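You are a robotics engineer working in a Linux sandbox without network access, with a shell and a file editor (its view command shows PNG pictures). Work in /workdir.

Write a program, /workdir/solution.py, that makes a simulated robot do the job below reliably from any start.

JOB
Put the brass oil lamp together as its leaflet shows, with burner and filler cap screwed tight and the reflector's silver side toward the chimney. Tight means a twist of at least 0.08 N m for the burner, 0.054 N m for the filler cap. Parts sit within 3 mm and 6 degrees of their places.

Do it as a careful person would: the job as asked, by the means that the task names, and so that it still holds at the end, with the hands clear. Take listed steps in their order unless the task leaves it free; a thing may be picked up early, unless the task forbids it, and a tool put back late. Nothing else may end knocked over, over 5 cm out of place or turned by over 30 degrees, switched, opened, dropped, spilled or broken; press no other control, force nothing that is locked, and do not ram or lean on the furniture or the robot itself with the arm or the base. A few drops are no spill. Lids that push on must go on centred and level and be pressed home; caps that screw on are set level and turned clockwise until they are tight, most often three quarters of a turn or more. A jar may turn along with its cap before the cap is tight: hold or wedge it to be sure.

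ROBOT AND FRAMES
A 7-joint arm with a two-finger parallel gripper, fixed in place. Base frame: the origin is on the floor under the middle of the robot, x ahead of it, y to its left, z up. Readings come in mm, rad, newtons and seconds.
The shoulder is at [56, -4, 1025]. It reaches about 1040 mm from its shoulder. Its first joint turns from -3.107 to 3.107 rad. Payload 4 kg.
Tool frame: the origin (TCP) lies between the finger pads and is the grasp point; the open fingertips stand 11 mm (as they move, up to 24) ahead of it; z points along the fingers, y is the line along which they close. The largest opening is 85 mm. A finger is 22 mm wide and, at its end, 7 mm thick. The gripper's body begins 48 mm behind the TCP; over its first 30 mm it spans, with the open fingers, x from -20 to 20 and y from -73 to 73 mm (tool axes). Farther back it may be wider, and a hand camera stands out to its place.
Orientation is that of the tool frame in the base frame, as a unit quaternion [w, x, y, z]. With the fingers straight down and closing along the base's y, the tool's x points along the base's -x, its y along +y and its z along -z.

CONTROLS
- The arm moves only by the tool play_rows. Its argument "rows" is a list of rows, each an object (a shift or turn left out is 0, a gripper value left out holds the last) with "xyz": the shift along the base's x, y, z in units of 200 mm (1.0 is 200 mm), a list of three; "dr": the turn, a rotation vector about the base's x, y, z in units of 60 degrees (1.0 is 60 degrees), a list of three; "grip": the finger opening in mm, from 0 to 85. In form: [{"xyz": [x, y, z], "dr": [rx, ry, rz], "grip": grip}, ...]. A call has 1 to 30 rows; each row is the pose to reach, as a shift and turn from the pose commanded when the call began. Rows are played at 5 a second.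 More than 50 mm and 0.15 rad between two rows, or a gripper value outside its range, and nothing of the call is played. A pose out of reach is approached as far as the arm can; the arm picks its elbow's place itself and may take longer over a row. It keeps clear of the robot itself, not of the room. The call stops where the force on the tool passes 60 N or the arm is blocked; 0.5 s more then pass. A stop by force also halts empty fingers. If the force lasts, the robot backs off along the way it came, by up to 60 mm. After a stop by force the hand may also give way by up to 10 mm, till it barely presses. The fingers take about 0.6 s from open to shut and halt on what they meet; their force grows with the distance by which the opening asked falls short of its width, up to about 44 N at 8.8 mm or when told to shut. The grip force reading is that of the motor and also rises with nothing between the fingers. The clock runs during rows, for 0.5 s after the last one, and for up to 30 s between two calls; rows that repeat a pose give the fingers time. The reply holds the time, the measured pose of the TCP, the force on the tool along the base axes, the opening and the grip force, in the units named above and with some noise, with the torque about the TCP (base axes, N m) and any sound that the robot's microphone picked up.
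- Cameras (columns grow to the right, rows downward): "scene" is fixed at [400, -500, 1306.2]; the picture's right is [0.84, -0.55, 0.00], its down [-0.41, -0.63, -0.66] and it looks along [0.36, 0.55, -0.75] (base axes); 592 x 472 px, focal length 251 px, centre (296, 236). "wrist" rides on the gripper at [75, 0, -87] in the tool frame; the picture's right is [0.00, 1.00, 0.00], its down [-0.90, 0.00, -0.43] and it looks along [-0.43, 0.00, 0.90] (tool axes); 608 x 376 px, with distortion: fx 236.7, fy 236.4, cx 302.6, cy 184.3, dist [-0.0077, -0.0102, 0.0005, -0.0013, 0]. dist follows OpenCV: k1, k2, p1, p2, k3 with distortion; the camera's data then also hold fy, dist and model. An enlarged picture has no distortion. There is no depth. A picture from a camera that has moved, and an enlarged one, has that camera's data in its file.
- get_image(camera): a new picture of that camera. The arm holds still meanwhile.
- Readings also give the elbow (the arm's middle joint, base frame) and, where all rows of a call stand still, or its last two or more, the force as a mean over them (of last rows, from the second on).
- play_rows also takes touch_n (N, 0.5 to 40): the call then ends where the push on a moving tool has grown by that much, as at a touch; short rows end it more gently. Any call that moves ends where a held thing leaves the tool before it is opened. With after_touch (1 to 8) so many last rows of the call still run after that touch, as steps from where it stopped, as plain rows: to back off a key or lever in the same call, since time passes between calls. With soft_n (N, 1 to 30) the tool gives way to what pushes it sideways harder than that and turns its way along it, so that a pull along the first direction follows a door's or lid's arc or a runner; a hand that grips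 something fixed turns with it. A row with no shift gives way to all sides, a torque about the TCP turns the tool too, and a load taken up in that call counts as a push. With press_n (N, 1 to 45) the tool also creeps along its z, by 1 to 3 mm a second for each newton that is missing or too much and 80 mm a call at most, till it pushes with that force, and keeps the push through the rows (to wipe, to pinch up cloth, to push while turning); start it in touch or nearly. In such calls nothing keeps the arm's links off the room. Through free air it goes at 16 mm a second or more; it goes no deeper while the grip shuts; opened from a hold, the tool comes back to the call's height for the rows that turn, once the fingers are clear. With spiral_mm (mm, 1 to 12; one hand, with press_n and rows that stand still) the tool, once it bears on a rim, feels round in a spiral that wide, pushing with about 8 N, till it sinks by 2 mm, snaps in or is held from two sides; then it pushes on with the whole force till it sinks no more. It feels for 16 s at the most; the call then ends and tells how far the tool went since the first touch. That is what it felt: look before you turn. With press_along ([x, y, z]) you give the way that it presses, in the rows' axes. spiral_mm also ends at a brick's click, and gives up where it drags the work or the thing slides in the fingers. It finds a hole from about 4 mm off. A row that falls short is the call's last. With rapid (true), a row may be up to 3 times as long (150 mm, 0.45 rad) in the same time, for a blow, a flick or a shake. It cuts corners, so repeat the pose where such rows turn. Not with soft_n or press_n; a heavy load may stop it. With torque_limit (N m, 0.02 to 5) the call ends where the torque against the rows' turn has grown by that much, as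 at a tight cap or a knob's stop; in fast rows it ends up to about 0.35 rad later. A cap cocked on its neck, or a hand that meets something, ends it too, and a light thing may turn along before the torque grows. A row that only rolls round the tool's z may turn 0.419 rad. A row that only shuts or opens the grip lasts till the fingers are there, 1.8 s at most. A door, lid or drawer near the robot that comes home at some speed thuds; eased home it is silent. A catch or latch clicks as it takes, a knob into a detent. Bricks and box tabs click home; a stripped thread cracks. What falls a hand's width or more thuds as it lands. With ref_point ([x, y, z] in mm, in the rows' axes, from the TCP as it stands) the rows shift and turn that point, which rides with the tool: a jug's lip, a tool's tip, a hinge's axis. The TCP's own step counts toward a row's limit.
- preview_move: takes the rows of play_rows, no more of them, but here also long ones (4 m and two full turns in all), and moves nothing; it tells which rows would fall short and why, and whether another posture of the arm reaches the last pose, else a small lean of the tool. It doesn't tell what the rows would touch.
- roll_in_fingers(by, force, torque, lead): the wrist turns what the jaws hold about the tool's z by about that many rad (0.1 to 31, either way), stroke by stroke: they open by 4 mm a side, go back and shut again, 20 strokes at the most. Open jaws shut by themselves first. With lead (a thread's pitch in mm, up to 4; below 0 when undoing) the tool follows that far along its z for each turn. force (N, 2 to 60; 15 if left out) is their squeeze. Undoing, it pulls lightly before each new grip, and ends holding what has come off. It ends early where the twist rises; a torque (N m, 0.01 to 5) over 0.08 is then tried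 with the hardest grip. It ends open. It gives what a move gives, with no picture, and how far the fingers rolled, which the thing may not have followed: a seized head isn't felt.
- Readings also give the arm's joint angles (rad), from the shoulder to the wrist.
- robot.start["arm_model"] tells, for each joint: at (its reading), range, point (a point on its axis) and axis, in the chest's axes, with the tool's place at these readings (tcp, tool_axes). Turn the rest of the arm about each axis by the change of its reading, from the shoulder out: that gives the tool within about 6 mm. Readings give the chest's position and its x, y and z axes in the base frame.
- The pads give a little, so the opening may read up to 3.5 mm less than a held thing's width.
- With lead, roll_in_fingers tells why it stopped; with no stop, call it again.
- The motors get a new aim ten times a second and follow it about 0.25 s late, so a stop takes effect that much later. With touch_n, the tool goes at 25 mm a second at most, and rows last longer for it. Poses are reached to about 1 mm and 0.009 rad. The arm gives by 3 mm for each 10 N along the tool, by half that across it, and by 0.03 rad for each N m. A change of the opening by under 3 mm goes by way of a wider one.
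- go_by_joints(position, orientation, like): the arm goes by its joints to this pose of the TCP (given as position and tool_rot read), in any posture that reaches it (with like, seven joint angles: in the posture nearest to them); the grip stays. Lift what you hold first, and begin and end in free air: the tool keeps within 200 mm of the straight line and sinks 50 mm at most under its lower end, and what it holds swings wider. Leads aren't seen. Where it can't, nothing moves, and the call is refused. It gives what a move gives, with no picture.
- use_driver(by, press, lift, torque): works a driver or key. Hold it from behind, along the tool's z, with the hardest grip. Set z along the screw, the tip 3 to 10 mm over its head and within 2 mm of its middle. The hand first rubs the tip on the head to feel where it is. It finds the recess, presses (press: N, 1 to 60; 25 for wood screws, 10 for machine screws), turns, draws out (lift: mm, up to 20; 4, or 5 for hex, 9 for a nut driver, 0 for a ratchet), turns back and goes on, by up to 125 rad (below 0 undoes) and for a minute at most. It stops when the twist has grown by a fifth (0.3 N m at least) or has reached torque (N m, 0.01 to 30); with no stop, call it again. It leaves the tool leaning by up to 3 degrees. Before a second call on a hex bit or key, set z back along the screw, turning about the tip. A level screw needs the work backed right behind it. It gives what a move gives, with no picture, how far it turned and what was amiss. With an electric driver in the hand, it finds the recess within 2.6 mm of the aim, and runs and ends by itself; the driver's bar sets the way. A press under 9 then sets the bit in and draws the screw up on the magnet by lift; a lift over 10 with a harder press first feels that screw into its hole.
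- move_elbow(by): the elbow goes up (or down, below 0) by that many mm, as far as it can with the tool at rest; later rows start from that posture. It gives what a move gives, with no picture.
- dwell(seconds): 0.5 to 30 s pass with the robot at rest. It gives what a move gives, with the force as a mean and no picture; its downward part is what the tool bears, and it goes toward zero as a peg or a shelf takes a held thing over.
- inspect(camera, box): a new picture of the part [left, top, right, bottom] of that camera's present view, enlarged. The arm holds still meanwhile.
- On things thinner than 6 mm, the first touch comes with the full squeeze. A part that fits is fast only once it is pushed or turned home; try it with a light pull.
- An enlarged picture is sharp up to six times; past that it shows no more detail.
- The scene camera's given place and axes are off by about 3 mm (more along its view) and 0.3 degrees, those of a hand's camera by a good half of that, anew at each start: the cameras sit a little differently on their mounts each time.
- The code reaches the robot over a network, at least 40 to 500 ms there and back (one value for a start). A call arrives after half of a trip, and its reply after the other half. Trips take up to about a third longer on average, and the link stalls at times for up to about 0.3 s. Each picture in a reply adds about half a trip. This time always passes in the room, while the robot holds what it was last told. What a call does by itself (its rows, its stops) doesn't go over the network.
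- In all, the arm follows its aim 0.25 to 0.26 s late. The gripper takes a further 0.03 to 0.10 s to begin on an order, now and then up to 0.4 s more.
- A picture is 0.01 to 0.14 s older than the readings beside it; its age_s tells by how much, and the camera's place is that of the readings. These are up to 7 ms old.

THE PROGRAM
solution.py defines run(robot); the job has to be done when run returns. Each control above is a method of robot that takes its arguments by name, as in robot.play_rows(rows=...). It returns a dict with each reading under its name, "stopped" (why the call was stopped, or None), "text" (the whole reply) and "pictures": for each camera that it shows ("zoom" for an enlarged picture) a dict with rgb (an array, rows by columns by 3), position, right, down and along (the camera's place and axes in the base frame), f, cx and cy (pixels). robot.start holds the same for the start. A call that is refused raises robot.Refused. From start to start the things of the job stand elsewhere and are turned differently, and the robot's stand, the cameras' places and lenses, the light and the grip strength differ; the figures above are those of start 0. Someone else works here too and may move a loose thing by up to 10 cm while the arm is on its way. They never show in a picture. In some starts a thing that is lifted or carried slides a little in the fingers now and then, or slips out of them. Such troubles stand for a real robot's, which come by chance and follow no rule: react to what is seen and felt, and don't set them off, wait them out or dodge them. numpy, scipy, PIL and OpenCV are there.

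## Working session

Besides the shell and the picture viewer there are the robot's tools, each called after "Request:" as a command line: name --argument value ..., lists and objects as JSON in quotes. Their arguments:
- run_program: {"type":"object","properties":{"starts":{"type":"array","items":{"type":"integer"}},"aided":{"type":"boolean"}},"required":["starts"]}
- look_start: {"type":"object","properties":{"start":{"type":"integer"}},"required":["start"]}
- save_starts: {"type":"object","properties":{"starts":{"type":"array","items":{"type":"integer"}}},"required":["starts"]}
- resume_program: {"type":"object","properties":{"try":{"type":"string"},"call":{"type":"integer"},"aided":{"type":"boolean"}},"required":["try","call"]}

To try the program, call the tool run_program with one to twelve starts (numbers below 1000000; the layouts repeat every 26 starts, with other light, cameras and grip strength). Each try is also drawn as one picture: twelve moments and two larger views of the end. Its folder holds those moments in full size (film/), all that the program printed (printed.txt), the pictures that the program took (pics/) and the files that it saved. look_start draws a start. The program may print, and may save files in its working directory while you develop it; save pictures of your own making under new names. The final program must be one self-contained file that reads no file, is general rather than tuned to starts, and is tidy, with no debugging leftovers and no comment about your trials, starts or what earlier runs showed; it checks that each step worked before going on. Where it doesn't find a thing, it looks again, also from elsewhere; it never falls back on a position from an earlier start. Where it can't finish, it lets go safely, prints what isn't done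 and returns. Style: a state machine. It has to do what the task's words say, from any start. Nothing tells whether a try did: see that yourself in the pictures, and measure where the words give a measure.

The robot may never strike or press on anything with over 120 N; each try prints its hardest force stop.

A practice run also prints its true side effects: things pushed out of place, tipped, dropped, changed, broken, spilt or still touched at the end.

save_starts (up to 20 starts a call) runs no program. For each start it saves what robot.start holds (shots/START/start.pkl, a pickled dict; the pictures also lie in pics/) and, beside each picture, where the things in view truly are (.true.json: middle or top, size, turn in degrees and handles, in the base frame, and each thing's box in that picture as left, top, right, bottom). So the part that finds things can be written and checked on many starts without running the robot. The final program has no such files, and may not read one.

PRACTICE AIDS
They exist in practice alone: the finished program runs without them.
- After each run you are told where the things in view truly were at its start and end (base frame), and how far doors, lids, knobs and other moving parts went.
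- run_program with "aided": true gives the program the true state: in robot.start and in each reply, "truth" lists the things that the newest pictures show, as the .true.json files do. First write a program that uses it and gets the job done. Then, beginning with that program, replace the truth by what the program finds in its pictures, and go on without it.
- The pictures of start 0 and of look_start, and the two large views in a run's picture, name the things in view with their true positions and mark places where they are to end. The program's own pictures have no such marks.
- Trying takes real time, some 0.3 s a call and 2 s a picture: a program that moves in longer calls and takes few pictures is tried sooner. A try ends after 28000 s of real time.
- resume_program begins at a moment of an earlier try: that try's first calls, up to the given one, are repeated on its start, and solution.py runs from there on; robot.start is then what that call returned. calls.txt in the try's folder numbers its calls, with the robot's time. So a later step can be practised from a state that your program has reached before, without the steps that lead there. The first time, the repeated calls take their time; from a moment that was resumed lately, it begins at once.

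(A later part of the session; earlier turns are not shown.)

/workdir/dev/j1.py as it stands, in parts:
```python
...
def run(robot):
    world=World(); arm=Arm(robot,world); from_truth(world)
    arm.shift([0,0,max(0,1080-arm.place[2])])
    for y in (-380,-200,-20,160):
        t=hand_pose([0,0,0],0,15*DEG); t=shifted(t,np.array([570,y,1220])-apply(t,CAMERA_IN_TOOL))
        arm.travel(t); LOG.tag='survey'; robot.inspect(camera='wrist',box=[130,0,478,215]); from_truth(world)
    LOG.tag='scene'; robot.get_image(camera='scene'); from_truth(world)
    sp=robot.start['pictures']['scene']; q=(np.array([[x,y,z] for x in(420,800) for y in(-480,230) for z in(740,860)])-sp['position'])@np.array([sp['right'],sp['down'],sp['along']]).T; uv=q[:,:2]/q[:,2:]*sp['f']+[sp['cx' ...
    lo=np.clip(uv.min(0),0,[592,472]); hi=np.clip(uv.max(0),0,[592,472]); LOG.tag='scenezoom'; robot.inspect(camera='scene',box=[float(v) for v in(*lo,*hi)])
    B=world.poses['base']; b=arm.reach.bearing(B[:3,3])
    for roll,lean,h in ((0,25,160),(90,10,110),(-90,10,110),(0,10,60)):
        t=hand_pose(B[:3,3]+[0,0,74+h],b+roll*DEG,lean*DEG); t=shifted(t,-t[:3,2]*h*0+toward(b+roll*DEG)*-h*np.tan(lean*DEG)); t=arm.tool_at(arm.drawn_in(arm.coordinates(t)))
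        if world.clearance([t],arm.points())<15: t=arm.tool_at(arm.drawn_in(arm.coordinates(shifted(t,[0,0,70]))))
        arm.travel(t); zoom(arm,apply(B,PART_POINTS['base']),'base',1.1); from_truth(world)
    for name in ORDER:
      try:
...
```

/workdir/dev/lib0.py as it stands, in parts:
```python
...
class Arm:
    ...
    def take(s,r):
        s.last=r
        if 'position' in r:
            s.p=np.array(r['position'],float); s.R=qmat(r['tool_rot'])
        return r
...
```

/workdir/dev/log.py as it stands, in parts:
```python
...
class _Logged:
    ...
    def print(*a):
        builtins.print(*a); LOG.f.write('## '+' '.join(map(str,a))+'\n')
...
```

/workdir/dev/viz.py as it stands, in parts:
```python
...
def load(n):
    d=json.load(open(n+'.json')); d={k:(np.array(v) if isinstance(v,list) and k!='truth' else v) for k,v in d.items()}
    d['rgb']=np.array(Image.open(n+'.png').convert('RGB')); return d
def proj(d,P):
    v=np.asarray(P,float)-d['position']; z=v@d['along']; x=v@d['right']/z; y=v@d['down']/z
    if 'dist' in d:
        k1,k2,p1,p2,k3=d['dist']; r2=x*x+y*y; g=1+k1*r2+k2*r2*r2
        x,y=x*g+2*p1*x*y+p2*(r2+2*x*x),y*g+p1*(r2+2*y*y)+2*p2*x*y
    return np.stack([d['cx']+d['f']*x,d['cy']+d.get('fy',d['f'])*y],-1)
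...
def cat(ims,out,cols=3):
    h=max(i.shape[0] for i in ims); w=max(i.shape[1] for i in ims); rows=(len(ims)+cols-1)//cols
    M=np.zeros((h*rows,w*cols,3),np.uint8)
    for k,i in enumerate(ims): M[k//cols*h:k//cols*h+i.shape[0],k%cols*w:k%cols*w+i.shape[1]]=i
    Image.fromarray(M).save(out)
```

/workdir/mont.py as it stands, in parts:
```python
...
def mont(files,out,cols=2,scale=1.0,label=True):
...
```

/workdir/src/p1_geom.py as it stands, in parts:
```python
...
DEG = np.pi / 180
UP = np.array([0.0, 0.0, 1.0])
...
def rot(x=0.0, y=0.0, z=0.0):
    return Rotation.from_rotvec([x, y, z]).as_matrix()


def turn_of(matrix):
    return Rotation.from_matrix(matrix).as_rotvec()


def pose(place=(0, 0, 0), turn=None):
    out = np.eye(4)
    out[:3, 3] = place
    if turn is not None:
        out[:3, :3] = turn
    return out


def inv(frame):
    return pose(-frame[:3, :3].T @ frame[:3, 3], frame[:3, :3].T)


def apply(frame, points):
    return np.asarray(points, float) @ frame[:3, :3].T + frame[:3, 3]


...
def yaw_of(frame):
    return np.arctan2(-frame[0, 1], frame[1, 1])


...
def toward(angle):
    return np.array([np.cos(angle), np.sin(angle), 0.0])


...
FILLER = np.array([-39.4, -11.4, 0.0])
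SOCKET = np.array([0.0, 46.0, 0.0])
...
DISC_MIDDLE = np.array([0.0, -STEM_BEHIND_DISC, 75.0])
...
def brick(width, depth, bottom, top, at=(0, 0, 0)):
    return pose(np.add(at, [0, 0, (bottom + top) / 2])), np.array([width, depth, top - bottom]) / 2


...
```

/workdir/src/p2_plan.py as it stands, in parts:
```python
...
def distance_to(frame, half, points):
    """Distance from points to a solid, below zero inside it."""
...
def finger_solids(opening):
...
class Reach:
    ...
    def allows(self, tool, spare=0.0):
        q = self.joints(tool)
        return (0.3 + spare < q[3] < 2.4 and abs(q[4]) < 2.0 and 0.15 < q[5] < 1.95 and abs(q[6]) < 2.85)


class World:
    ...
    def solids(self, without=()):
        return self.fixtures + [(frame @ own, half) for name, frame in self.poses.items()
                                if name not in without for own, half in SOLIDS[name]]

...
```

```bash
cd /workdir && grep -n -B4 -A3 "truth burner \[479" runs/017_start11/log.txt | cut -c1-200 | head -30; cat > dev/data.py <<'E'
import json,glob,os,numpy as np
from PIL import Image
def frames(run):
    vs=sorted(glob.glob(f'{run}/v*.json')); ps=[p for p in sorted(glob.glob(f'{run}/pics/*.png')) if not os.path.basename(p).startswith('000_')]
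    assert len(vs)==len(ps),(run,len(vs),len(ps))
    out=[]
    for v,p in zip(vs,ps):
        d=json.load(open(v)); d['file']=p; out.append(d)
    return out
def pic(d):
    d={k:(np.array(v) if isinstance(v,list) else v) for k,v in d.items()}
    d['rgb']=np.array(Image.open(d['file']).convert('RGB')); return d
E
python - <<'E'
import sys; sys.path.insert(0,'dev'); sys.path.insert(0,'.')
from data import *; from mont import mont
fs=frames('runs/017_start11'); print([(f['tag'],f['kind'][0]) for f in fs])
mont([f['file'] for f in fs if f['tag'] in('survey',)],'m.png',2,1.0)
print(Image.open(fs[0]['file']).size,[ (Image.open(f['file']).size,round(f['f'])) for f in fs[:12]])
E
```

```text
31-30 play_rows {'n': 6, 'g': 42.0, 'd': [1.5, -0.8, -36.8]} t53.5 p[520.6, 33.3, 837.3] F[-0.1, -0.1, 0.0] Tz0.01 gap42.6 gf0.0 
32-31 inspect {} tNone pNone FNone TzNone gapNone gfNone 
33-32 get_image {} tNone pNone FNone TzNone gapNone gfNone 
34-33 play_rows {'n': 4, 'g': 42.0, 'd': [-1.6, 0.7, -62.0]} t55.3 p[517.9, 34.3, 775.6] F[-0.3, 0.5, 0.2] Tz0.02 gap42.6 gf0.0 
35:      truth burner [479.0, -93.0, 762.0] y-5.0 t0
36-34 play_rows {'n': 2, 'g': 42.0, 'd': [1.1, -0.3, -0.3]} t56.3 p[519.9, 34.1, 775.1] F[0.0, 0.4, -1.4] Tz-0.02 gap42.6 gf0.1 
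37-35 play_rows {'n': 2, 'g': 42.0, 'd': [-0.9, -0.1, 0.2]} t57.3 p[518.8, 34.9, 776.0] F[-0.9, 0.6, -0.5] Tz-0.02 gap42.6 gf0.1 
38-36 play_rows {'n': 2, 'g': 42.0, 'd': [0.2, -0.9, -0.7]} t58.3 p[518.5, 33.7, 774.9] F[0.3, 0.0, 0.2] Tz-0.02 gap42.6 gf0.1 
[('survey', 'z'), ('survey', 'z'), ('survey', 'z'), ('survey', 'z'), ('scene', 's'), ('scenezoom', 'z'), ('base', 'z'), ('base', 'z'), ('base', 'z'), ('base', 'z'), ('look cap', 'z'), ('look cap', 'w'), ('grip cap', 'z'), ('lift cap', 'z'), ('over cap', 'z'), ('down cap', 'z'), ('after cap', 'z'), ('look burner', 'z'), ('look burner', 'w'), ('grip burner', 'z'), ('lift burner', 'z'), ('over burner', 'z'), ('down burner', 'z'), ('after burner', 'z'), ('look wick', 'z'), ('look wick', 'w'), ('grip wick', 'z'), ('lift wick', 'z'), ('over wick', 'z'), ('down wick', 'z'), ('after wick', 'z'), ('look dome', 'z'), ('look dome', 'w'), ('grip dome', 'z'), ('lift dome', 'z'), ('over dome', 'z'), ('down dome', 'z'), ('after dome', 'z'), ('look reflector', 'z'), ('look reflector', 'w'), ('grip reflector', 'z'), ('lift reflector', 'z'), ('over reflector', 'z'), ('down reflector', 'z'), ('after reflector', 'z'), ('look chimney', 'z'), ('look chimney', 'w'), ('grip chimney', 'z'), ('lift chimney', 'z'), ('over chimney', 'z'), ('down chimney', 'z'), ('after chimney', 'z')]
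(608, 378) [((608, 378), 403), ((608, 378), 403), ((608, 378), 403), ((608, 378), 403), ((592, 472), 285), ((592, 472), 527), ((608, 378), 831), ((608, 378), 668), ((608, 378), 667), ((608, 378), 549), ((608, 378), 1417), ((608, 376), 237)]
```

View /workdir/m.png

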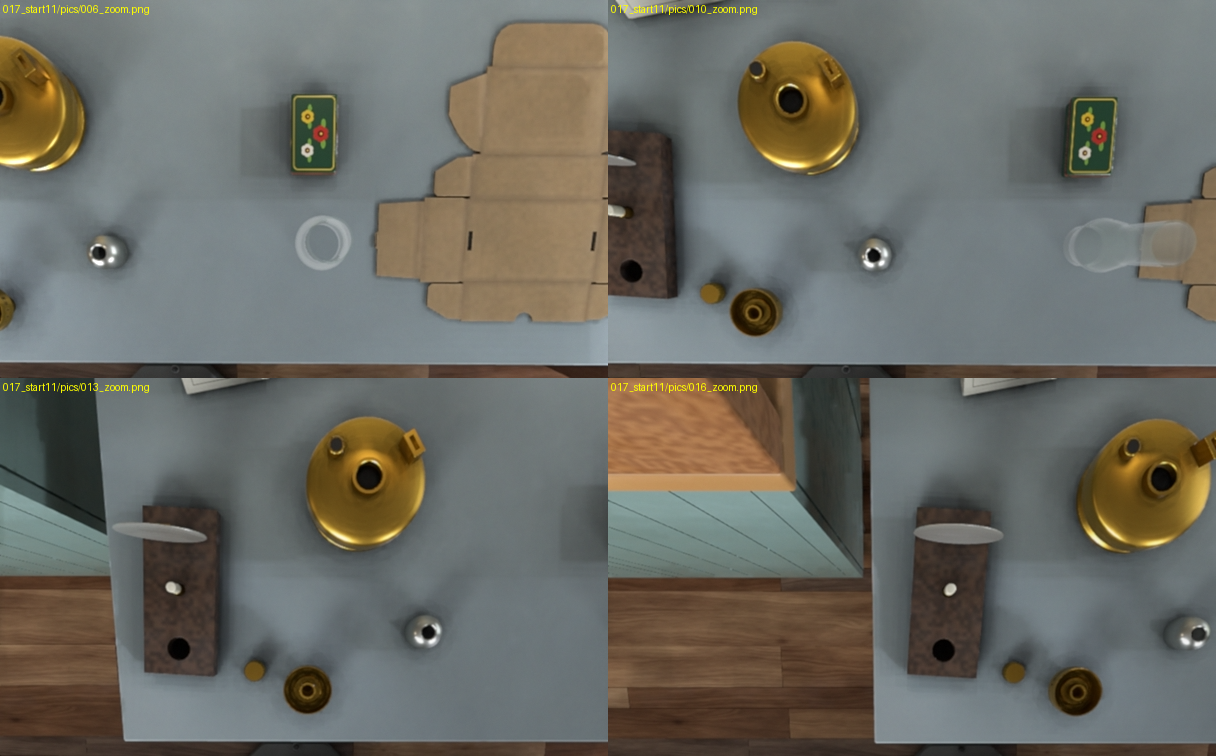

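```bash
cd /workdir && python - <<'E'
import sys; sys.path.insert(0,'dev'); sys.path.insert(0,'.')
from data import *; from mont import mont
fs=frames('runs/017_start11')
sel=[f['file'] for f in fs if f['tag']=='base']
for n in ('cap','burner','wick','dome','reflector','chimney'):
    sel+=[f['file'] for f in fs if f['kind']=='zoom' and f['tag'] in('look '+n,'lift '+n,'over '+n,'after '+n)]
mont(sel,'m.png',4,0.62)
E
```

```text
(no output)
```

View /workdir/m.png

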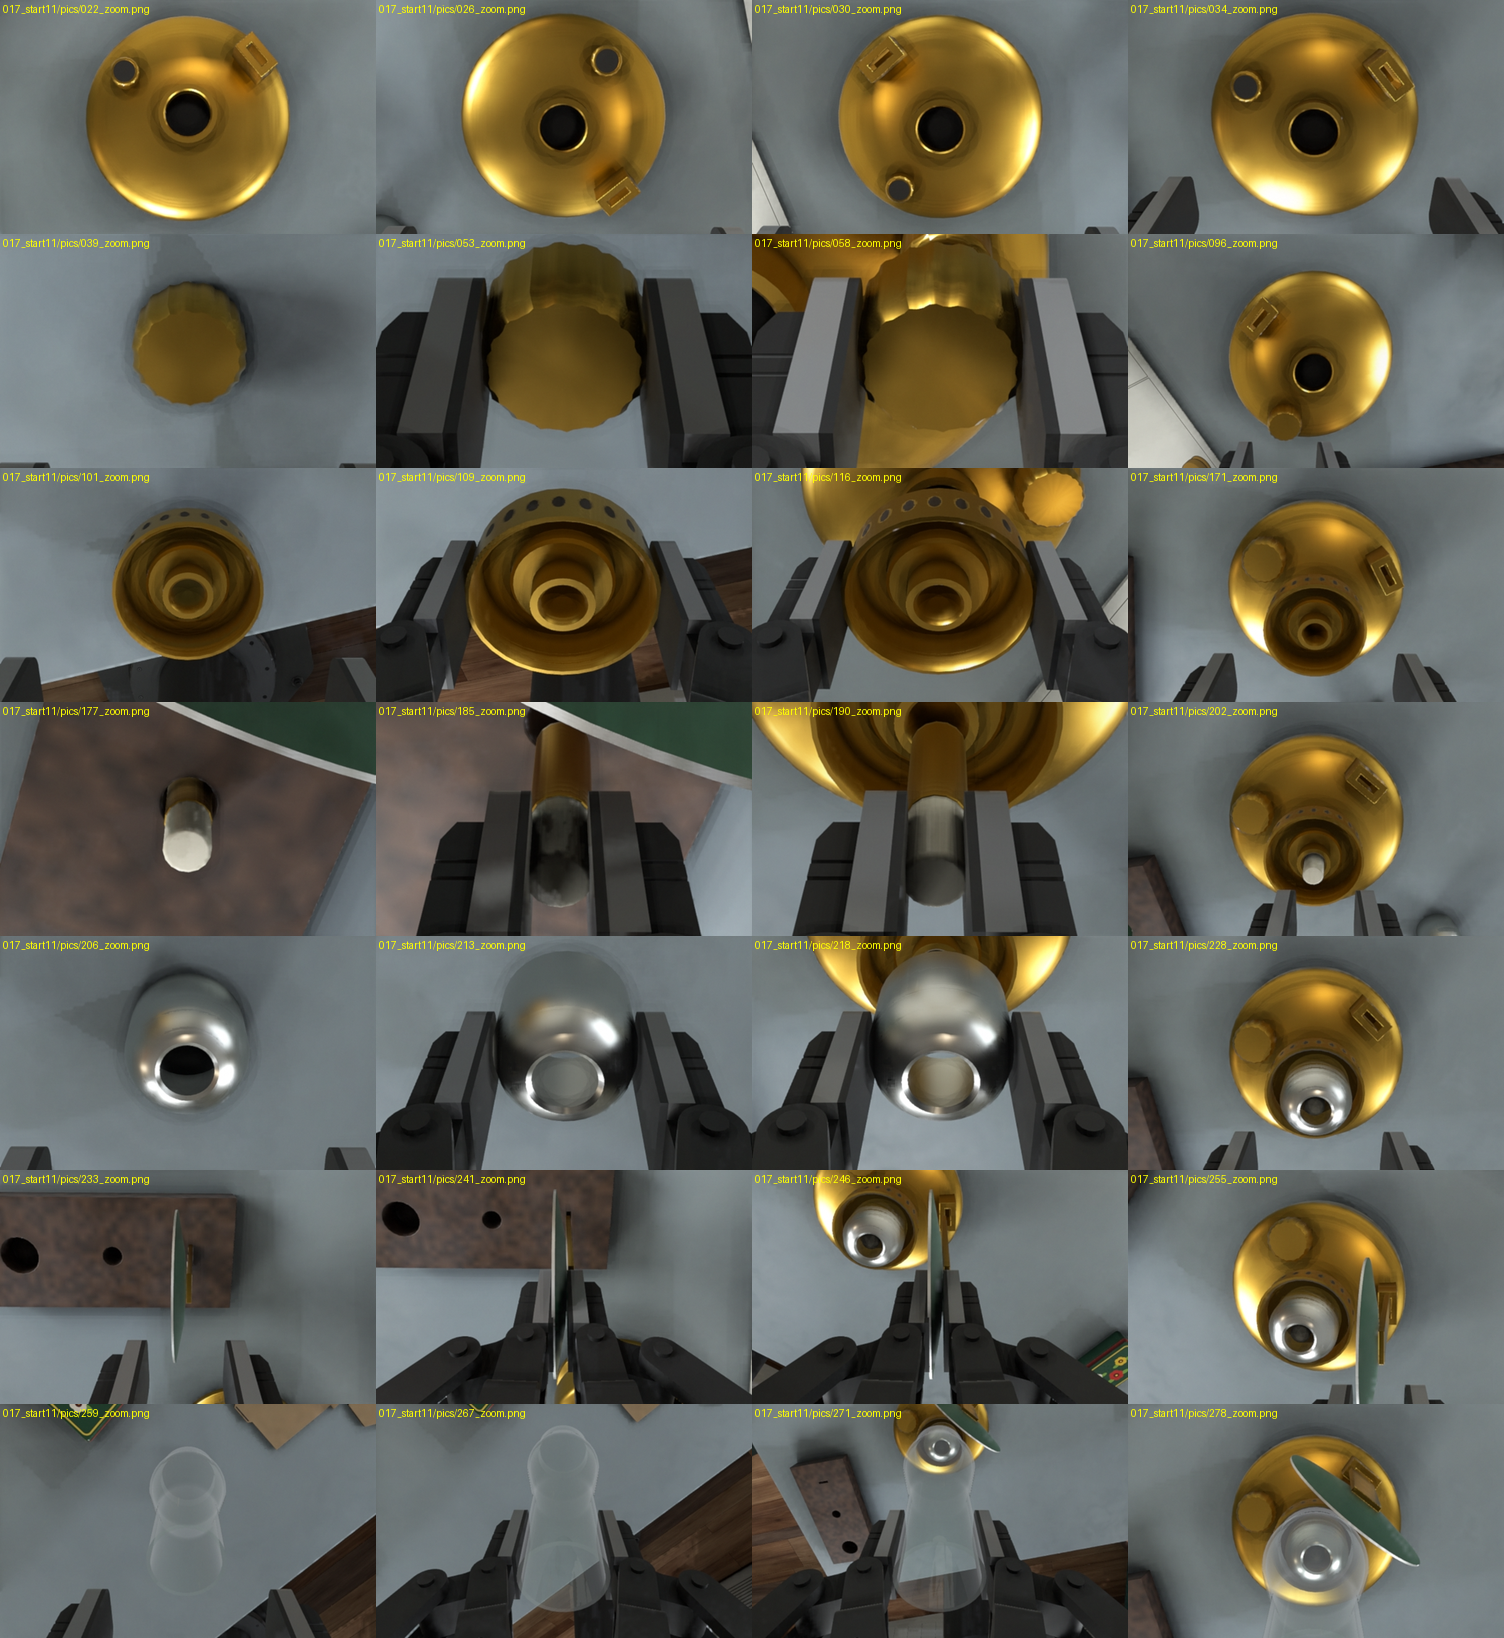

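```bash
cd /workdir && cat > dev/ortho.py <<'E'
import sys; sys.path.insert(0,'dev'); sys.path.insert(0,'.')
from data import *; from viz import *
ims=[]
for s in [0,2,3,4,6,7,8,11,12,14,15,16]:
    fs=[pic(f) for f in frames(f'runs/017_start{s}') if f['tag']=='survey']
    X=np.arange(950,300,-2.5); Y=np.arange(400,-700,-2.5)
    P=np.stack(list(np.meshgrid(X,Y,indexing='ij'))+[np.full((len(X),len(Y)),740.)],-1)
    out=np.zeros(P.shape,np.uint8); best=np.full(P.shape[:2],1e9)
    for d in fs:
        q=proj(d,P).astype(np.float32)-.5; im=cv2.remap(d['rgb'],q[...,0],q[...,1],cv2.INTER_LINEAR)
        ok=(q[...,0]>0)&(q[...,0]<607)&(q[...,1]>0)&(q[...,1]<377); dist=np.where(ok,abs(P[...,1]-d['position'][1]),1e9)
        m=dist<best; out[m]=im[m]; best[m]=dist[m]
    cv2.putText(out,str(s),(5,20),0,.7,(255,255,0),2); ims.append(out)
cat(ims,'m.png',3)
E
python dev/ortho.py
```

```text
(no output)
```

View /workdir/m.png

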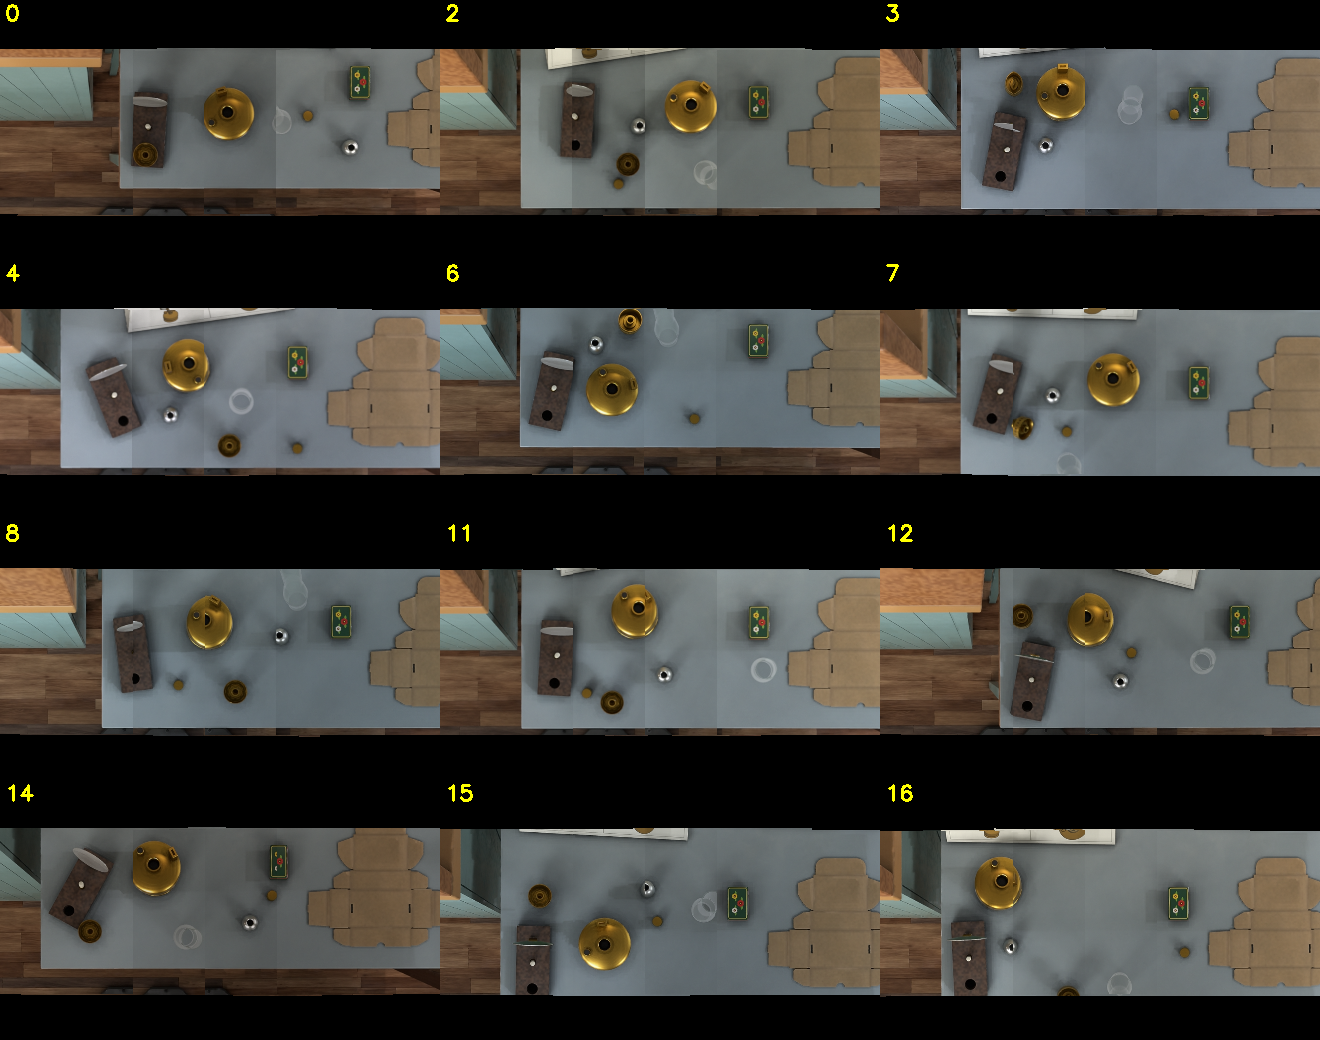

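```bash
cd /workdir && python - <<'E'
import sys; sys.path.insert(0,'dev'); sys.path.insert(0,'.')
from data import *; from viz import *
np.set_printoptions(precision=2,suppress=True,linewidth=200)
for s in [0,2,3,4,7,8,12,14,15,16]:
    fs=[pic(f) for f in frames(f'runs/017_start{s}') if f['tag']=='survey']; T=fs[-1]['truth']
    def col(P):
        out=[]
        for d in fs:
            q=proj(d,P).astype(int); ok=(q[:,0]>=0)&(q[:,0]<608)&(q[:,1]>=0)&(q[:,1]<378); out.append(d['rgb'][q[ok,1],q[ok,0]])
        return np.vstack(out).astype(float)+4
    rs=np.random.RandomState(0)
    def disc(c,r0,r1,dz): a=rs.rand(200)*6.28; r=r0+(r1-r0)*rs.rand(200); return np.array(c)+np.c_[r*np.cos(a),r*np.sin(a),0*r+dz]
    tab=np.median(col(np.c_[540+rs.rand(999)*250,-400+rs.rand(999)*500,np.full(999,740)]),0)
    line=f'{s:2d} tab {tab.astype(int)}'
    for k,P in dict(cap=disc(T['cap']['centre'],0,8,7),burner=disc(T['burner']['centre'],8,22,20),base=disc(T['base']['centre'],22,50,15),block=disc(T['block']['centre'],15,30,11),mail=disc(T['mailer']['centre'],0,30,0) if 'mailer' in T else None,wick=disc(T['wick']['centre'],0,2,23)).items():
        if P is None: continue
        c=np.log(col(P)/tab)
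        if len(c): line+=f' {k} L{np.median(c[:,1]):.1f} y{np.percentile(c[:,1]-c[:,2],[10,50])} r{np.median(c[:,0]-c[:,1]):.2f}'
    print(line)
E
ls runs/006_start0 runs/004_start0 | head -60 | tr '\n' ' '
```

```text
 0 tab [98 99 97] cap L-0.1 y[0.11 0.89] r0.32 burner L-1.0 y[0.99 1.34] r0.39 base L-0.3 y[0.96 1.09] r0.33 block L-0.9 y[0.1  0.15] r0.25 wick L0.5 y[0.08 0.1 ] r0.06
 2 tab [ 99 101  96] cap L-0.2 y[0.97 1.01] r0.31 burner L-1.0 y[1.  1.3] r0.37 base L-0.2 y[0.95 1.08] r0.32 block L-0.7 y[0.14 0.16] r0.25 wick L0.6 y[0.09 0.09] r0.06
 3 tab [111 118 123] cap L-0.3 y[0.96 1.05] r0.34 burner L-1.1 y[0.91 1.5 ] r0.47 base L-0.3 y[0.9  1.06] r0.35 block L-0.8 y[0.11 0.14] r0.26 wick L0.4 y[0.09 0.1 ] r0.08
 4 tab [113 117 122] cap L-0.3 y[0.83 1.  ] r0.31 burner L-1.0 y[1.02 1.32] r0.38 base L-0.2 y[0.89 1.04] r0.33 block L-0.7 y[0.11 0.14] r0.25 mail L-0.0 y[0.27 0.28] r0.21 wick L0.5 y[0.09 0.1 ] r0.07
 7 tab [107 112 114] cap L-0.3 y[0.98 1.  ] r0.31 burner L-0.6 y[0.47 0.94] r0.29 base L-0.3 y[0.95 1.04] r0.32 block L-0.8 y[0.13 0.16] r0.26 wick L0.5 y[0.09 0.09] r0.06
 8 tab [ 97 104 107] cap L-0.2 y[0.95 1.03] r0.32 burner L-1.0 y[0.93 1.26] r0.37 base L-0.3 y[0.97 1.06] r0.33 block L-0.7 y[0.12 0.15] r0.25 wick L0.6 y[0.09 0.1 ] r0.06
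12 tab [ 98 101 100] cap L-0.3 y[0.99 1.06] r0.31 burner L-1.1 y[1.02 1.38] r0.42 base L-0.3 y[0.97 1.08] r0.32 block L-0.6 y[0.07 0.11] r0.22 wick L0.6 y[0.08 0.08] r0.05
14 tab [91 93 91] cap L-0.4 y[1.03 1.11] r0.36 burner L-1.0 y[0.92 1.36] r0.42 base L-0.4 y[1.02 1.13] r0.36 block L-0.8 y[0.12 0.17] r0.29 mail L-0.1 y[0.28 0.29] r0.24 wick L0.4 y[0.1  0.11] r0.08
15 tab [100 107 109] cap L-0.4 y[0.96 1.05] r0.34 burner L-1.0 y[0.96 1.4 ] r0.42 base L-0.3 y[0.89 1.05] r0.34 block L-0.6 y[0.09 0.11] r0.24 mail L-0.0 y[0.27 0.29] r0.23 wick L0.5 y[0.08 0.09] r0.08
16 tab [117 123 122] cap L-0.4 y[0.96 1.  ] r0.33 burner L-1.2 y[0.9  1.31] r0.41 base L-0.4 y[1.   1.08] r0.36 block L-0.7 y[0.09 0.12] r0.25 mail L-0.1 y[0.27 0.29] r0.23 wick L0.4 y[0.09 0.1 ] r0.08
runs/004_start0: base_top.json base_top.png block_top.json block_top.png burner_top.json burner_top.png calls.txt film film.png leaf.json leaf.png leaf0.json leaf0.png leaf1.json leaf1.png leaf2.json leaf2.png leaf3.json leaf3.png leaf4.json leaf4.png leaf5.json leaf5.png pics printed.txt refl_back.json refl_back.png refl_top.json refl_top.png solution.py  runs/006_start0: calls.txt film film.png pics printed.txt s_base.json s_base.png s_burner.json s_burner.png s_cap.json s_cap.png s_chimney.json s_chimney.png s_chimney2.json s_chimney2.png s_dome.json s_dome.png s_reflector.json s_reflector.png s_wick.json s_wick.png side.json side.png solution.py t_reflector.json t_reflector.png t_wick.json 
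```

```bash
cd /workdir && cat > src/p4_sight.py <<'E'


# ----------------------------------------------------------------------------- shapes as a camera sees them

def unit(vectors):
    return vectors / np.maximum(np.linalg.norm(vectors, axis=-1, keepdims=True), 1e-9)


def marks(length, spacing):
    """Evenly spread fractions of a line."""
    count = max(1, int(round(length / spacing)))
    return (np.arange(count) + 0.5) / count


class Lathe:
    """A turned shape: its outer (radius, height) from the foot up, and the circles that show as rims."""

    def __init__(self, profile, rims=(), frame=np.eye(4), clear=False):
        self.profile, self.rims, self.frame, self.clear = np.array(profile, float), list(rims), frame, clear

    def edges(self, eye, spacing):
        """Points on the rims and on the outline seen from `eye`, with the edge's direction there."""
        steps = np.diff(np.vstack([[0, self.profile[0, 1]], self.profile, [0, self.profile[-1, 1]]]), axis=0)
        facing = unit(np.c_[steps[:, 1], -steps[:, 0]])
        away, bearing = np.hypot(*eye[:2]), np.arctan2(eye[1], eye[0])
        points, tangents = [], []
        corners = [tuple(corner) for corner in self.profile]
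        for k, (radius, z) in enumerate(corners + [rim for rim in self.rims if rim not in corners]):
            angles = 2 * np.pi * marks(2 * np.pi * radius, spacing)
            if (radius, z) not in self.rims:
                below, above = facing[k:k + 2] @ [away * np.cos(angles - bearing) - radius, 0 * angles + eye[2] - z]
                angles = angles[below * above < 0]
            points.append(np.c_[radius * np.cos(angles), radius * np.sin(angles), 0 * angles + z])
            tangents.append(np.c_[-np.sin(angles), np.cos(angles), 0 * angles])
        for (radius, z), step, (outward, upward) in zip(self.profile, steps[1:-1], facing[1:-1]):
            cosine = (radius * outward - upward * (eye[2] - z)) / max(outward * away, 1e-9)
            for angle in bearing + np.arccos(cosine) * np.array([-1, 1]) if abs(cosine) < 1 else ():
                line = step[0] * toward(angle) + step[1] * UP
                along = marks(np.linalg.norm(np.cross(line, unit(eye - z * UP))), spacing)[:, None]
                points.append(radius * toward(angle) + z * UP + along * line)
                tangents.append(line + 0 * along)
        return np.vstack(points), np.vstack(tangents)

    def contains(self, points):
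        radius = np.interp(points[..., 2], self.profile[:, 1], self.profile[:, 0], left=0, right=0)
        inside = (np.hypot(points[..., 0], points[..., 1]) < radius - 0.3) & (points[..., 2] < self.profile[-1, 1] - 0.2)
        return inside & (not self.clear)


class Slab:
    """A box, or with no height a rectangle drawn on a face."""

    def __init__(self, frame, half):
        self.frame, self.half = frame, half

    def edges(self, eye, spacing):
        points, tangents = [], []
        for axis in np.flatnonzero(self.half):
            line = np.eye(3)[axis]
            along = (2 * marks(2 * self.half[axis], spacing)[:, None] - 1) * (self.half[axis] - 0.4)
            for signs in {tuple(np.insert(pair, axis, 0) * (self.half > 0)) for pair in itertools.product((-1, 1), (-1, 1))}:
                if not self.half[2] or (signs * eye > self.half).any():
                    points.append(signs * self.half + along * line)
                    tangents.append(line + 0 * along)
        return np.vstack(points), np.vstack(tangents)

    def contains(self, points):
        return (np.abs(points) < self.half - 0.3).all(-1)


def ring(radius, height, at=(0, 0, 0)):
    return Lathe([(radius, height)], [(radius, height)], pose(at))


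SHAPES = {
    "base": [Lathe([(58, 0), (58, 6), (60, 18), (60, 43), (57, 48), (48, 52.5), (30, 56), (15.7, 57.5), (15.7, 66)],
                   [(12.3, 66)]),
             ring(5.9, 64, FILLER), Slab(*brick(21, 11.4, 54, 74, SOCKET)), Slab(*brick(13.4, 3.8, 74, 74, SOCKET))],
    "cap": [Lathe([(12.2, 0), (12.2, 15)], [(12.2, 15)])],
    "burner": [Lathe([(12, 0), (12, 9), (15.8, 9.01), (15.8, 12), (20, 17), (20, 22), (26.8, 26.5), (26.8, 44)],
                     [(26.8, 44), (24.8, 44), (9, 45), (6.3, 45)])],
    "wick": [Lathe([(5.4, 0), (5.4, 30), (5.2, 47)], [(5.2, 47), (5.4, 30)])],
    "dome": [Lathe([(18.3, 0), (18.3, 22), (15, 29), (9, 34)], [(7.3, 34)])],
    "chimney": [Lathe([(23, 0), (23, 18), (27.5, 32), (29, 45), (27.5, 60), (22, 82), (18.2, 100), (18.2, 165)],
                      [(23, 0), (18.2, 165)], clear=True)],
    "reflector": [Lathe([(42, 1), (42, 3)], [(42, 1), (42, 3)], pose(DISC_MIDDLE, rot(x=np.pi / 2))),
                  Slab(*brick(16, 3, 17, 75)), Slab(*brick(12, 3, 0, 17))],
    "block": [Slab(*brick(80, 180, 0, 22)), ring(12.5, 22, (0, -60, 0))],
}


def outline(shapes, frame, eye, spacing):
    """The visible edge points of a thing, each with the direction across both the edge and the line of sight."""
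    points, tangents = [], []
    for shape in shapes:
        own = frame @ shape.frame
        found, along = shape.edges(apply(inv(own), eye), spacing)
        points.append(apply(own, found))
        tangents.append(along @ own[:3, :3].T)
    points, tangents = np.vstack(points), np.vstack(tangents)
    sight = unit(eye - points)
    rays = points[:, None] + sight[:, None] * np.geomspace(1, 120, 40)[:, None]
    hidden = np.any([shape.contains(apply(inv(frame @ shape.frame), rays)).any(1) for shape in shapes], 0)
    return points[~hidden], unit(np.cross(tangents, sight))[~hidden]


def screened(points, eye, solids):
    """Which points lie behind one of the solids."""
    hidden, sight = np.zeros(len(points), bool), unit(eye - points)
    for frame, half in solids:
        size = np.linalg.norm(half)
        nearest = ((frame[:3, 3] - points) * sight).sum(1)
        near = np.flatnonzero(~hidden & (np.linalg.norm(points + nearest[:, None] * sight - frame[:3, 3], axis=1) < size))
        if len(near):
            lengths = np.maximum(nearest[near, None] + np.linspace(-size, size, 30), 2)
            hidden[near] = (distance_to(frame, half, points[near, None] + lengths[..., None] * sight[near, None]) < 0).any(1)
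    return hidden


# ----------------------------------------------------------------------------- pictures

class Picture:
    """An undistorted picture, its camera's pose and the solids that were in the way."""

    def __init__(self, data, mount, screens=()):
        self.stated = pose(data["position"], Rotation.from_matrix(np.c_[data["right"], data["down"], data["along"]]).as_matrix())
        self.mount, self.screens = mount, list(screens)
        self.f, self.centre = float(data["f"]), np.array([data["cx"], data["cy"]], float)
        self.rgb = np.asarray(data["rgb"], np.float32)
        self.size = np.array(self.rgb.shape[1::-1])
        self.tone = cv2.GaussianBlur(np.log(self.rgb + 20), (0, 0), 0.8)
        self.fields = {}

    @property
    def camera(self):
        return self.stated @ self.mount

    @property
    def eye(self):
        return self.camera[:3, 3]

    def project(self, points):
        """Pixels (whole numbers at their middles) and depths."""
        local = apply(inv(self.camera), points)
        depth = np.maximum(local[..., 2], 1e-3)
        return self.f * local[..., :2] / depth[..., None] + self.centre - 0.5, depth

    def shows(self, pixels, border=2):
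        return ((pixels > border) & (pixels < self.size - 1 - border)).all(-1)

    def colours(self, points):
        pixels, _ = self.project(points)
        seen = self.shows(pixels)
        columns, rows = np.round(pixels[seen]).astype(int).T
        return self.rgb[rows, columns], seen

    def edges_of(self, shapes, frame, spacing):
        points, normals = outline(shapes, frame, self.eye, spacing)
        free = ~screened(points, self.eye, self.screens)
        return points[free], normals[free]

    def field(self, blur):
        """Edge directions as doubled angles: length 1 on a clean edge, near 0 on grain or plain ground."""
        octave = int(np.clip(np.round(2 * np.log2(blur)), 0, 8))
        if octave not in self.fields:
            blur = 2 ** (octave / 2)
            tone = cv2.GaussianBlur(self.tone, (0, 0), 0.6 * blur)
            slope = (cv2.Sobel(tone, -1, 1, 0) + 1j * cv2.Sobel(tone, -1, 0, 1)) * blur / 8
            doubled = (slope ** 2).sum(-1) / ((np.abs(slope) ** 2).sum(-1) + FAINT_EDGE ** 2)
            self.fields[octave] = doubled.astype(np.complex64)
        return self.fields[octave]

    def edge_offsets(self, pixels, across, reach):
        """Distance in pixels to the best edge across each point, and that edge's strength."""
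        steps = np.arange(-np.ceil(reach) - 1, np.ceil(reach) + 1.1, 0.5)
        along = across[:, ::-1] * [1, -1]
        strip = 0
        for aside in (-2, 0, 2):
            grid = ((pixels + aside * along)[:, None] + steps[:, None] * across[:, None]).astype(np.float32)
            strip = strip + cv2.remap(self.tone, grid[..., 0], grid[..., 1], cv2.INTER_CUBIC, borderMode=cv2.BORDER_REPLICATE) / 3
        slope, steps = np.linalg.norm(strip[:, 2:] - strip[:, :-2], axis=-1), steps[1:-1]
        before, middle, after = slope[:, :-2], slope[:, 1:-1], slope[:, 2:]
        merit = np.where((middle >= before) & (middle > after), middle, 0) * np.exp(-(steps[1:-1] / reach) ** 2)
        best = np.arange(len(pixels)), merit.argmax(1)
        bend = np.minimum(before[best] - 2 * middle[best] + after[best], -1e-9)
        offsets = steps[1:-1][best[1]] + np.clip(0.25 * (before[best] - after[best]) / bend, -0.5, 0.5)
        return offsets, np.where(merit[best] > 0, middle[best], 0)


FAINT_EDGE = 0.008


def agreement(shapes, frame, shifts, pictures, tolerance, spacing):
    """How well the pictures show a thing's edges (0 to 1) at each shift of its pose."""
    total, count, most = np.zeros(len(shifts)), np.zeros(len(shifts)), 1
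    for picture in pictures:
        middle, depth = picture.project(frame[:3, 3])
        if not picture.shows(middle, -picture.f * 150 / depth) or depth < 30:
            continue
        points, normals = picture.edges_of(shapes, frame, spacing)
        turn = picture.camera[:3, :3].astype(np.float32)
        local, moves = (points - picture.eye).astype(np.float32) @ turn, shifts.astype(np.float32) @ turn
        scale = picture.f / np.maximum(local[:, 2] + moves[:, 2:], 1)
        columns, rows = ((local[:, k] + moves[:, k:k + 1]) * scale + np.float32(picture.centre[k]) for k in (0, 1))
        seen = (columns > 2) & (columns < picture.size[0] - 2) & (rows > 2) & (rows < picture.size[1] - 2)
        index = np.where(seen, rows.astype(np.int32) * picture.size[0] + columns.astype(np.int32), 0)
        across = normals @ turn
        wanted = np.exp(-2j * np.arctan2(across[:, 1], across[:, 0])).astype(np.complex64)
        total += ((picture.field(tolerance * picture.f / depth).take(index) * seen) @ wanted).real
        count += seen.sum(1)
        most = max(most, len(points))
    return total / (np.maximum(count, 0.7 * most) + 0.15 * most)


def residuals(shapes, frame, picture, reach, spacing):
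    """Edge points with their normals, pixels per mm, offsets (pixels) and weights."""
    points, normals = picture.edges_of(shapes, frame, spacing)
    pixels, depth = picture.project(points)
    seen = picture.shows(pixels, 4)
    if seen.sum() < 5:
        return None
    points, normals, pixels, depth = points[seen], normals[seen], pixels[seen], depth[seen]
    across = (normals @ picture.camera[:3, :3])[:, :2]
    gain = picture.f / depth / np.linalg.norm(across, axis=1)
    window = max(2.0, reach * np.median(gain))
    offsets, strength = picture.edge_offsets(pixels, unit(across), window)
    weights = strength ** 2 / (strength ** 2 + (2 * FAINT_EDGE) ** 2) / (1 + (offsets / (0.3 * window)) ** 2) ** 2
    return points, normals, gain, offsets, weights


def moved(frame, twist, axes):
    """A pose after a small shift and a turn about its origin, both given in `axes`."""
    return pose(frame[:3, 3] + axes @ twist[:3], rot(*axes @ twist[3:]) @ frame[:3, :3])


def fit(shapes, frame, pictures, slack, axes=np.eye(3), spacing=1.5, reach=2.5, mount_slack=(0,) * 6):
    """Draws a pose onto the edges in the pictures, as far as the slack of each shift and turn allows.

    With some mount_slack, the place of the camera on its mount is corrected along with it.
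    """
    slack, gone = np.r_[slack, mount_slack], np.zeros(12)
    for window in reach * np.array([1, 1, 0.7, 0.5, 0.35, 0.25, 0.25]):
        matrix, vector = np.eye(12), -gone
        for picture in pictures:
            found = residuals(shapes, frame, picture, window, spacing)
            if found:
                points, normals, gain, offsets, weights = found
                turn = picture.camera[:3, :3]
                rows = np.c_[normals @ axes, np.cross(points - frame[:3, 3], normals) @ axes,
                             -normals @ turn, -np.cross(points - picture.eye, normals) @ turn] * gain[:, None] * slack
                matrix += rows.T @ (rows * weights[:, None])
                vector += rows.T @ (weights * offsets)
        step = np.linalg.solve(matrix, vector)
        gone += step
        frame = moved(frame, (step * slack)[:6], axes)
        if any(mount_slack):
            pictures[0].mount[:] = pictures[0].mount @ moved(np.eye(4), (step * slack)[6:], np.eye(3))
    return frame
E
cat > dev/vis.py <<'E'
import sys; sys.path.insert(0,'/workdir/dev'); sys.path.insert(0,'/workdir')
import glob as _g
for _f in sorted(_g.glob('/workdir/src/p[1-5]*.py')): exec(compile(open(_f).read(),_f,'exec'))
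from data import *; from viz import cat
np.set_printoptions(precision=2,suppress=True,linewidth=200)
HH={'base':37,'cap':7.5,'burner':22.5,'wick':23.5,'dome':17,'chimney':82.5,'block':11}
def tpose(T,k):
    t=T[k]; R=rot(z=t['yaw']*DEG)
    if k=='reflector': return pose(np.array(t['centre'])+R@[0,3+np.sin(t['tilt']*DEG)*58,-58.5],R@rot(x=t['tilt']*DEG))
    p=np.array(t['centre'])-[0,0,HH[k]]
    if abs(p[2]-740)<1.1: p[2]=740
    return pose(p,R)
def tool_of(d):
    w,x,y,z=d['quat']; return pose(d['tcp'],Rotation.from_quat([x,y,z,w]).as_matrix())
def P(f,mount):
    d=pic(f); t=tool_of(d); p=Picture(d,mount,[(t@a,b) for a,b in finger_solids(d['gap'])] if 'dist' not in d else []); p.d=d; p.tool=t; return p
def draw(p,items,scale=1,gain=1.3,spacing=1.5,crop=None):
    im=np.clip(p.rgb*gain,0,255).astype(np.uint8); im=cv2.resize(im,None,fx=scale,fy=scale,interpolation=cv2.INTER_CUBIC); allq=[]
    for name,F in items:
        pts,_=p.edges_of(SHAPES[name] if isinstance(name,str) else name,F,spacing); q=(p.project(pts)[0]+.5)*scale-.5; allq.append(q)
        for u in q:
            if abs(u).max()<5000: cv2.circle(im,(int(u[0]*16),int(u[1]*16)),10,(255,0,255),-1,cv2.LINE_AA,4)
    if crop:
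        q=np.vstack(allq); lo=np.maximum(q.min(0)-crop,0).astype(int); hi=(q.max(0)+crop).astype(int); im=im[lo[1]:hi[1],lo[0]:hi[0]]
    return im
STARTS=[0,2,3,4,6,7,8,11,12,14,15,16]
E
cat > dev/c1.py <<'E'
from vis import *
import time
ims=[]
for s in STARTS:
    fs=frames(f'runs/017_start{s}'); M=np.eye(4); ps=[P(f,M) for f in fs if f['tag']=='base']; B=tpose(ps[0].d['truth'],'base'); t=time.time()
    F=fit(SHAPES['base'],B,ps,[3,3,3,0,0,.05],reach=4,mount_slack=[2,2,2,.004,.004,.004])
    F=fit(SHAPES['base'],F,ps,[3,3,3,0,0,.05],reach=2,mount_slack=[2,2,2,.004,.004,.004])
    rs=[residuals(SHAPES['base'],F,p,.6,1.5) for p in ps]
    print(s,F[:3,3]-B[:3,3],round((yaw_of(F)-yaw_of(B))/DEG,2),M[:3,3],turn_of(M[:3,:3])/DEG,np.array([np.median(abs(r[3]/r[2])) for r in rs]),round(time.time()-t,2))
    if s in(11,): ims+=[draw(p,[('base',F)],2,crop=10) for p in ps]
cat(ims,'m.png',2)
E
cd /workdir && PYTHONPATH=dev python dev/c1.py
```

```text
Traceback (most recent call last):
  File "/workdir/dev/c1.py", line 1, in <module>
    from vis import *
  File "/workdir/dev/vis.py", line 3, in <module>
    for _f in sorted(_g.glob('/workdir/src/p[1-5]*.py')): exec(compile(open(_f).read(),_f,'exec'))
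                                                          ~~~~^^^^^^^^^^^^^^^^^^^^^^^^^^^^^^^^^^^^
  File "/workdir/src/p1_geom.py", line 9, in <module>
    import cv2
ModuleNotFoundError: No module named 'cv2'
```

View /workdir/m.png

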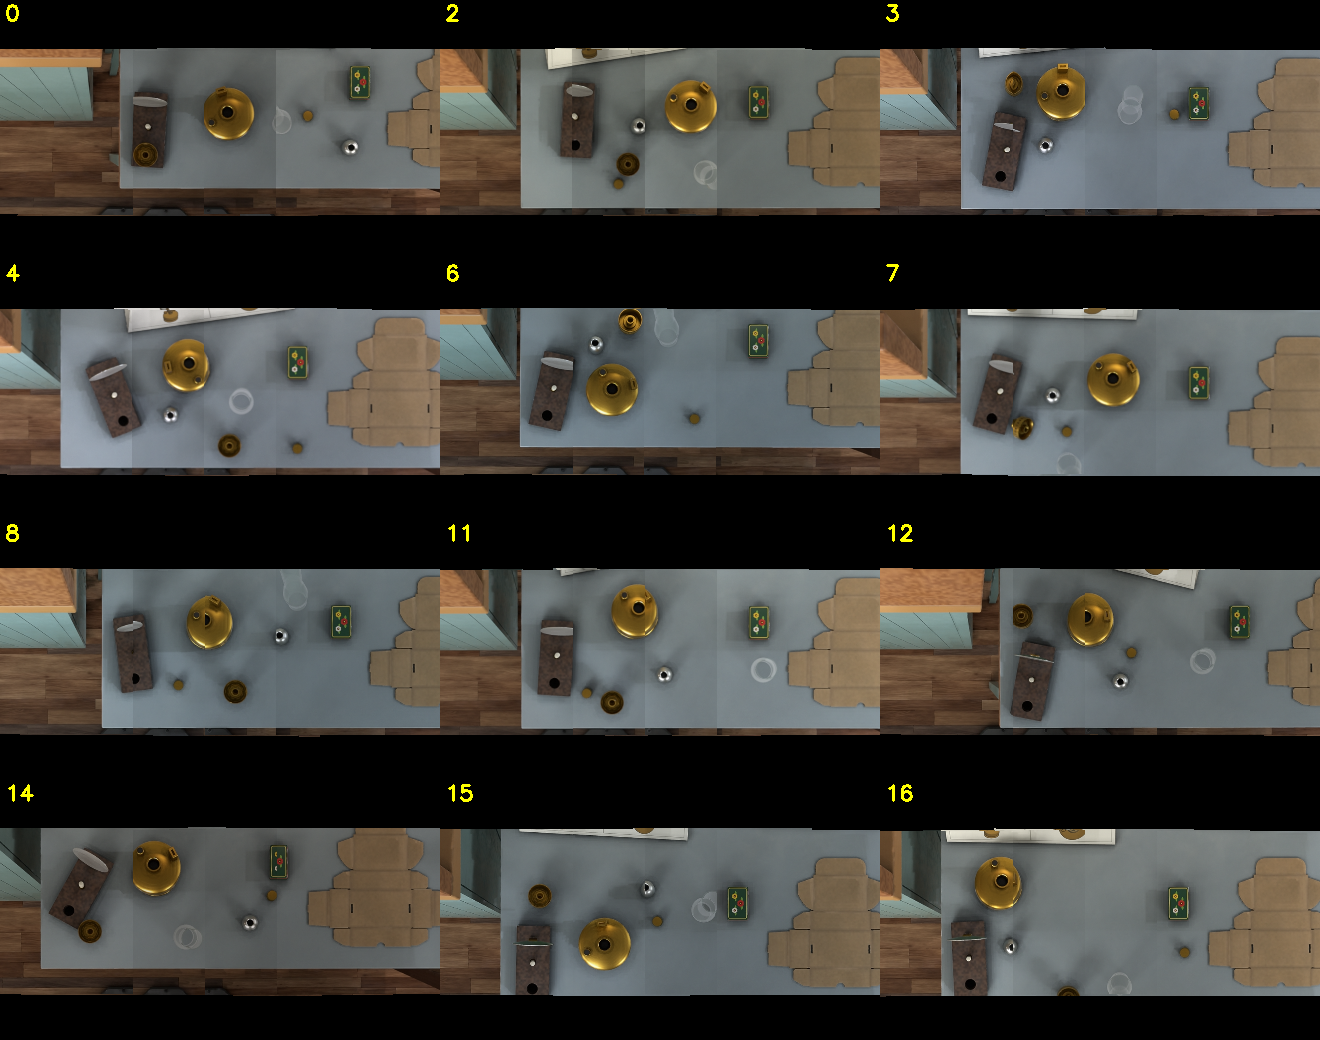

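```bash
cd /workdir && python dev/c1.py
```

```text
0 [-0.84  0.12  1.98] -0.55 [ 0.58  2.34 -5.93] [ 0.32 -0.09  0.31] [0.19 0.16 0.16 0.26] 0.44
2 [-0.27 -0.23  1.6 ] 0.63 [-0.32  2.65 -3.95] [ 0.23  0.03 -0.24] [0.21 0.26 0.16 0.21] 0.43
3 [-0.25 -0.38  1.23] 0.23 [-0.18 -0.4  -3.62] [ 0.18  0.04 -0.14] [0.16 0.15 0.17 0.19] 0.42
4 [0.55 0.3  1.2 ] -0.46 [ 1.37  0.83 -5.31] [ 0.09 -0.25  0.03] [0.3  0.19 0.27 0.26] 0.44
6 [0.97 0.89 1.98] -0.68 [ 1.42  2.25 -4.01] [ 0.11  0.   -0.07] [0.15 0.18 0.15 0.27] 0.43
7 [ 0.41 -0.61  0.78] 0.4 [-0.74 -0.13 -0.59] [-0.05  0.11 -0.21] [0.2  0.33 0.16 0.26] 0.43
8 [ 0.35 -0.77  1.22] 0.8 [-0.56  1.26 -1.76] [-0.01 -0.31 -0.44] [0.21 0.2  0.19 0.21] 0.44
11 [-0.1   0.66  1.32] 0.8 [ 0.39  2.35 -4.24] [ 0.25 -0.13 -0.51] [0.21 0.2  0.21 0.23] 0.42
12 [ 0.94 -0.7   1.43] 0.42 [-0.52  0.99 -2.92] [0.07 0.35 0.01] [0.19 0.14 0.16 0.24] 0.42
14 [ 0.58 -0.35  2.02] 0.27 [-0.08  1.53 -1.9 ] [ 0.35  0.09 -0.35] [0.2  0.16 0.14 0.22] 0.45
15 [ 0.28 -1.08  3.34] 0.51 [ 1.35  2.59 -4.02] [ 0.57  0.08 -0.34] [0.14 0.15 0.11 0.2 ] 0.41
16 [ 0.29 -0.67 -0.38] 0.16 [-1.32  0.57 -2.1 ] [0.04 0.07 0.29] [0.19 0.13 0.17 0.21] 0.4
```

```bash
cd /workdir && cat > dev/c2.py <<'E'
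from vis import *
from viz import load
fs=frames('runs/017_start0'); T=fs[3]['truth']; M=pose([0.58,1.2,-3],rot(*np.array([.25,-.09,.31])*DEG))
ims=[]
for n,k in (('s_base','base'),('s_burner','burner'),('s_cap','cap'),('s_dome','dome'),('s_chimney','chimney'),('s_chimney2','chimney'),('s_reflector','reflector'),('s_wick','wick'),('t_reflector','reflector')):
    p=Picture(load('runs/006_start0/'+n),M); F=tpose(T,k)
    F=fit(SHAPES[k],F,[p],[1,1,1,0,0,0],reach=3)
    im=draw(p,[(k,F)],1.6,crop=25,spacing=2); s=min(1,480/im.shape[1],480/im.shape[0]); ims.append(cv2.resize(im,None,fx=s,fy=s,interpolation=cv2.INTER_AREA))
cat(ims,'m.png',3)
E
python dev/c2.py
```

```text
(no output)
```

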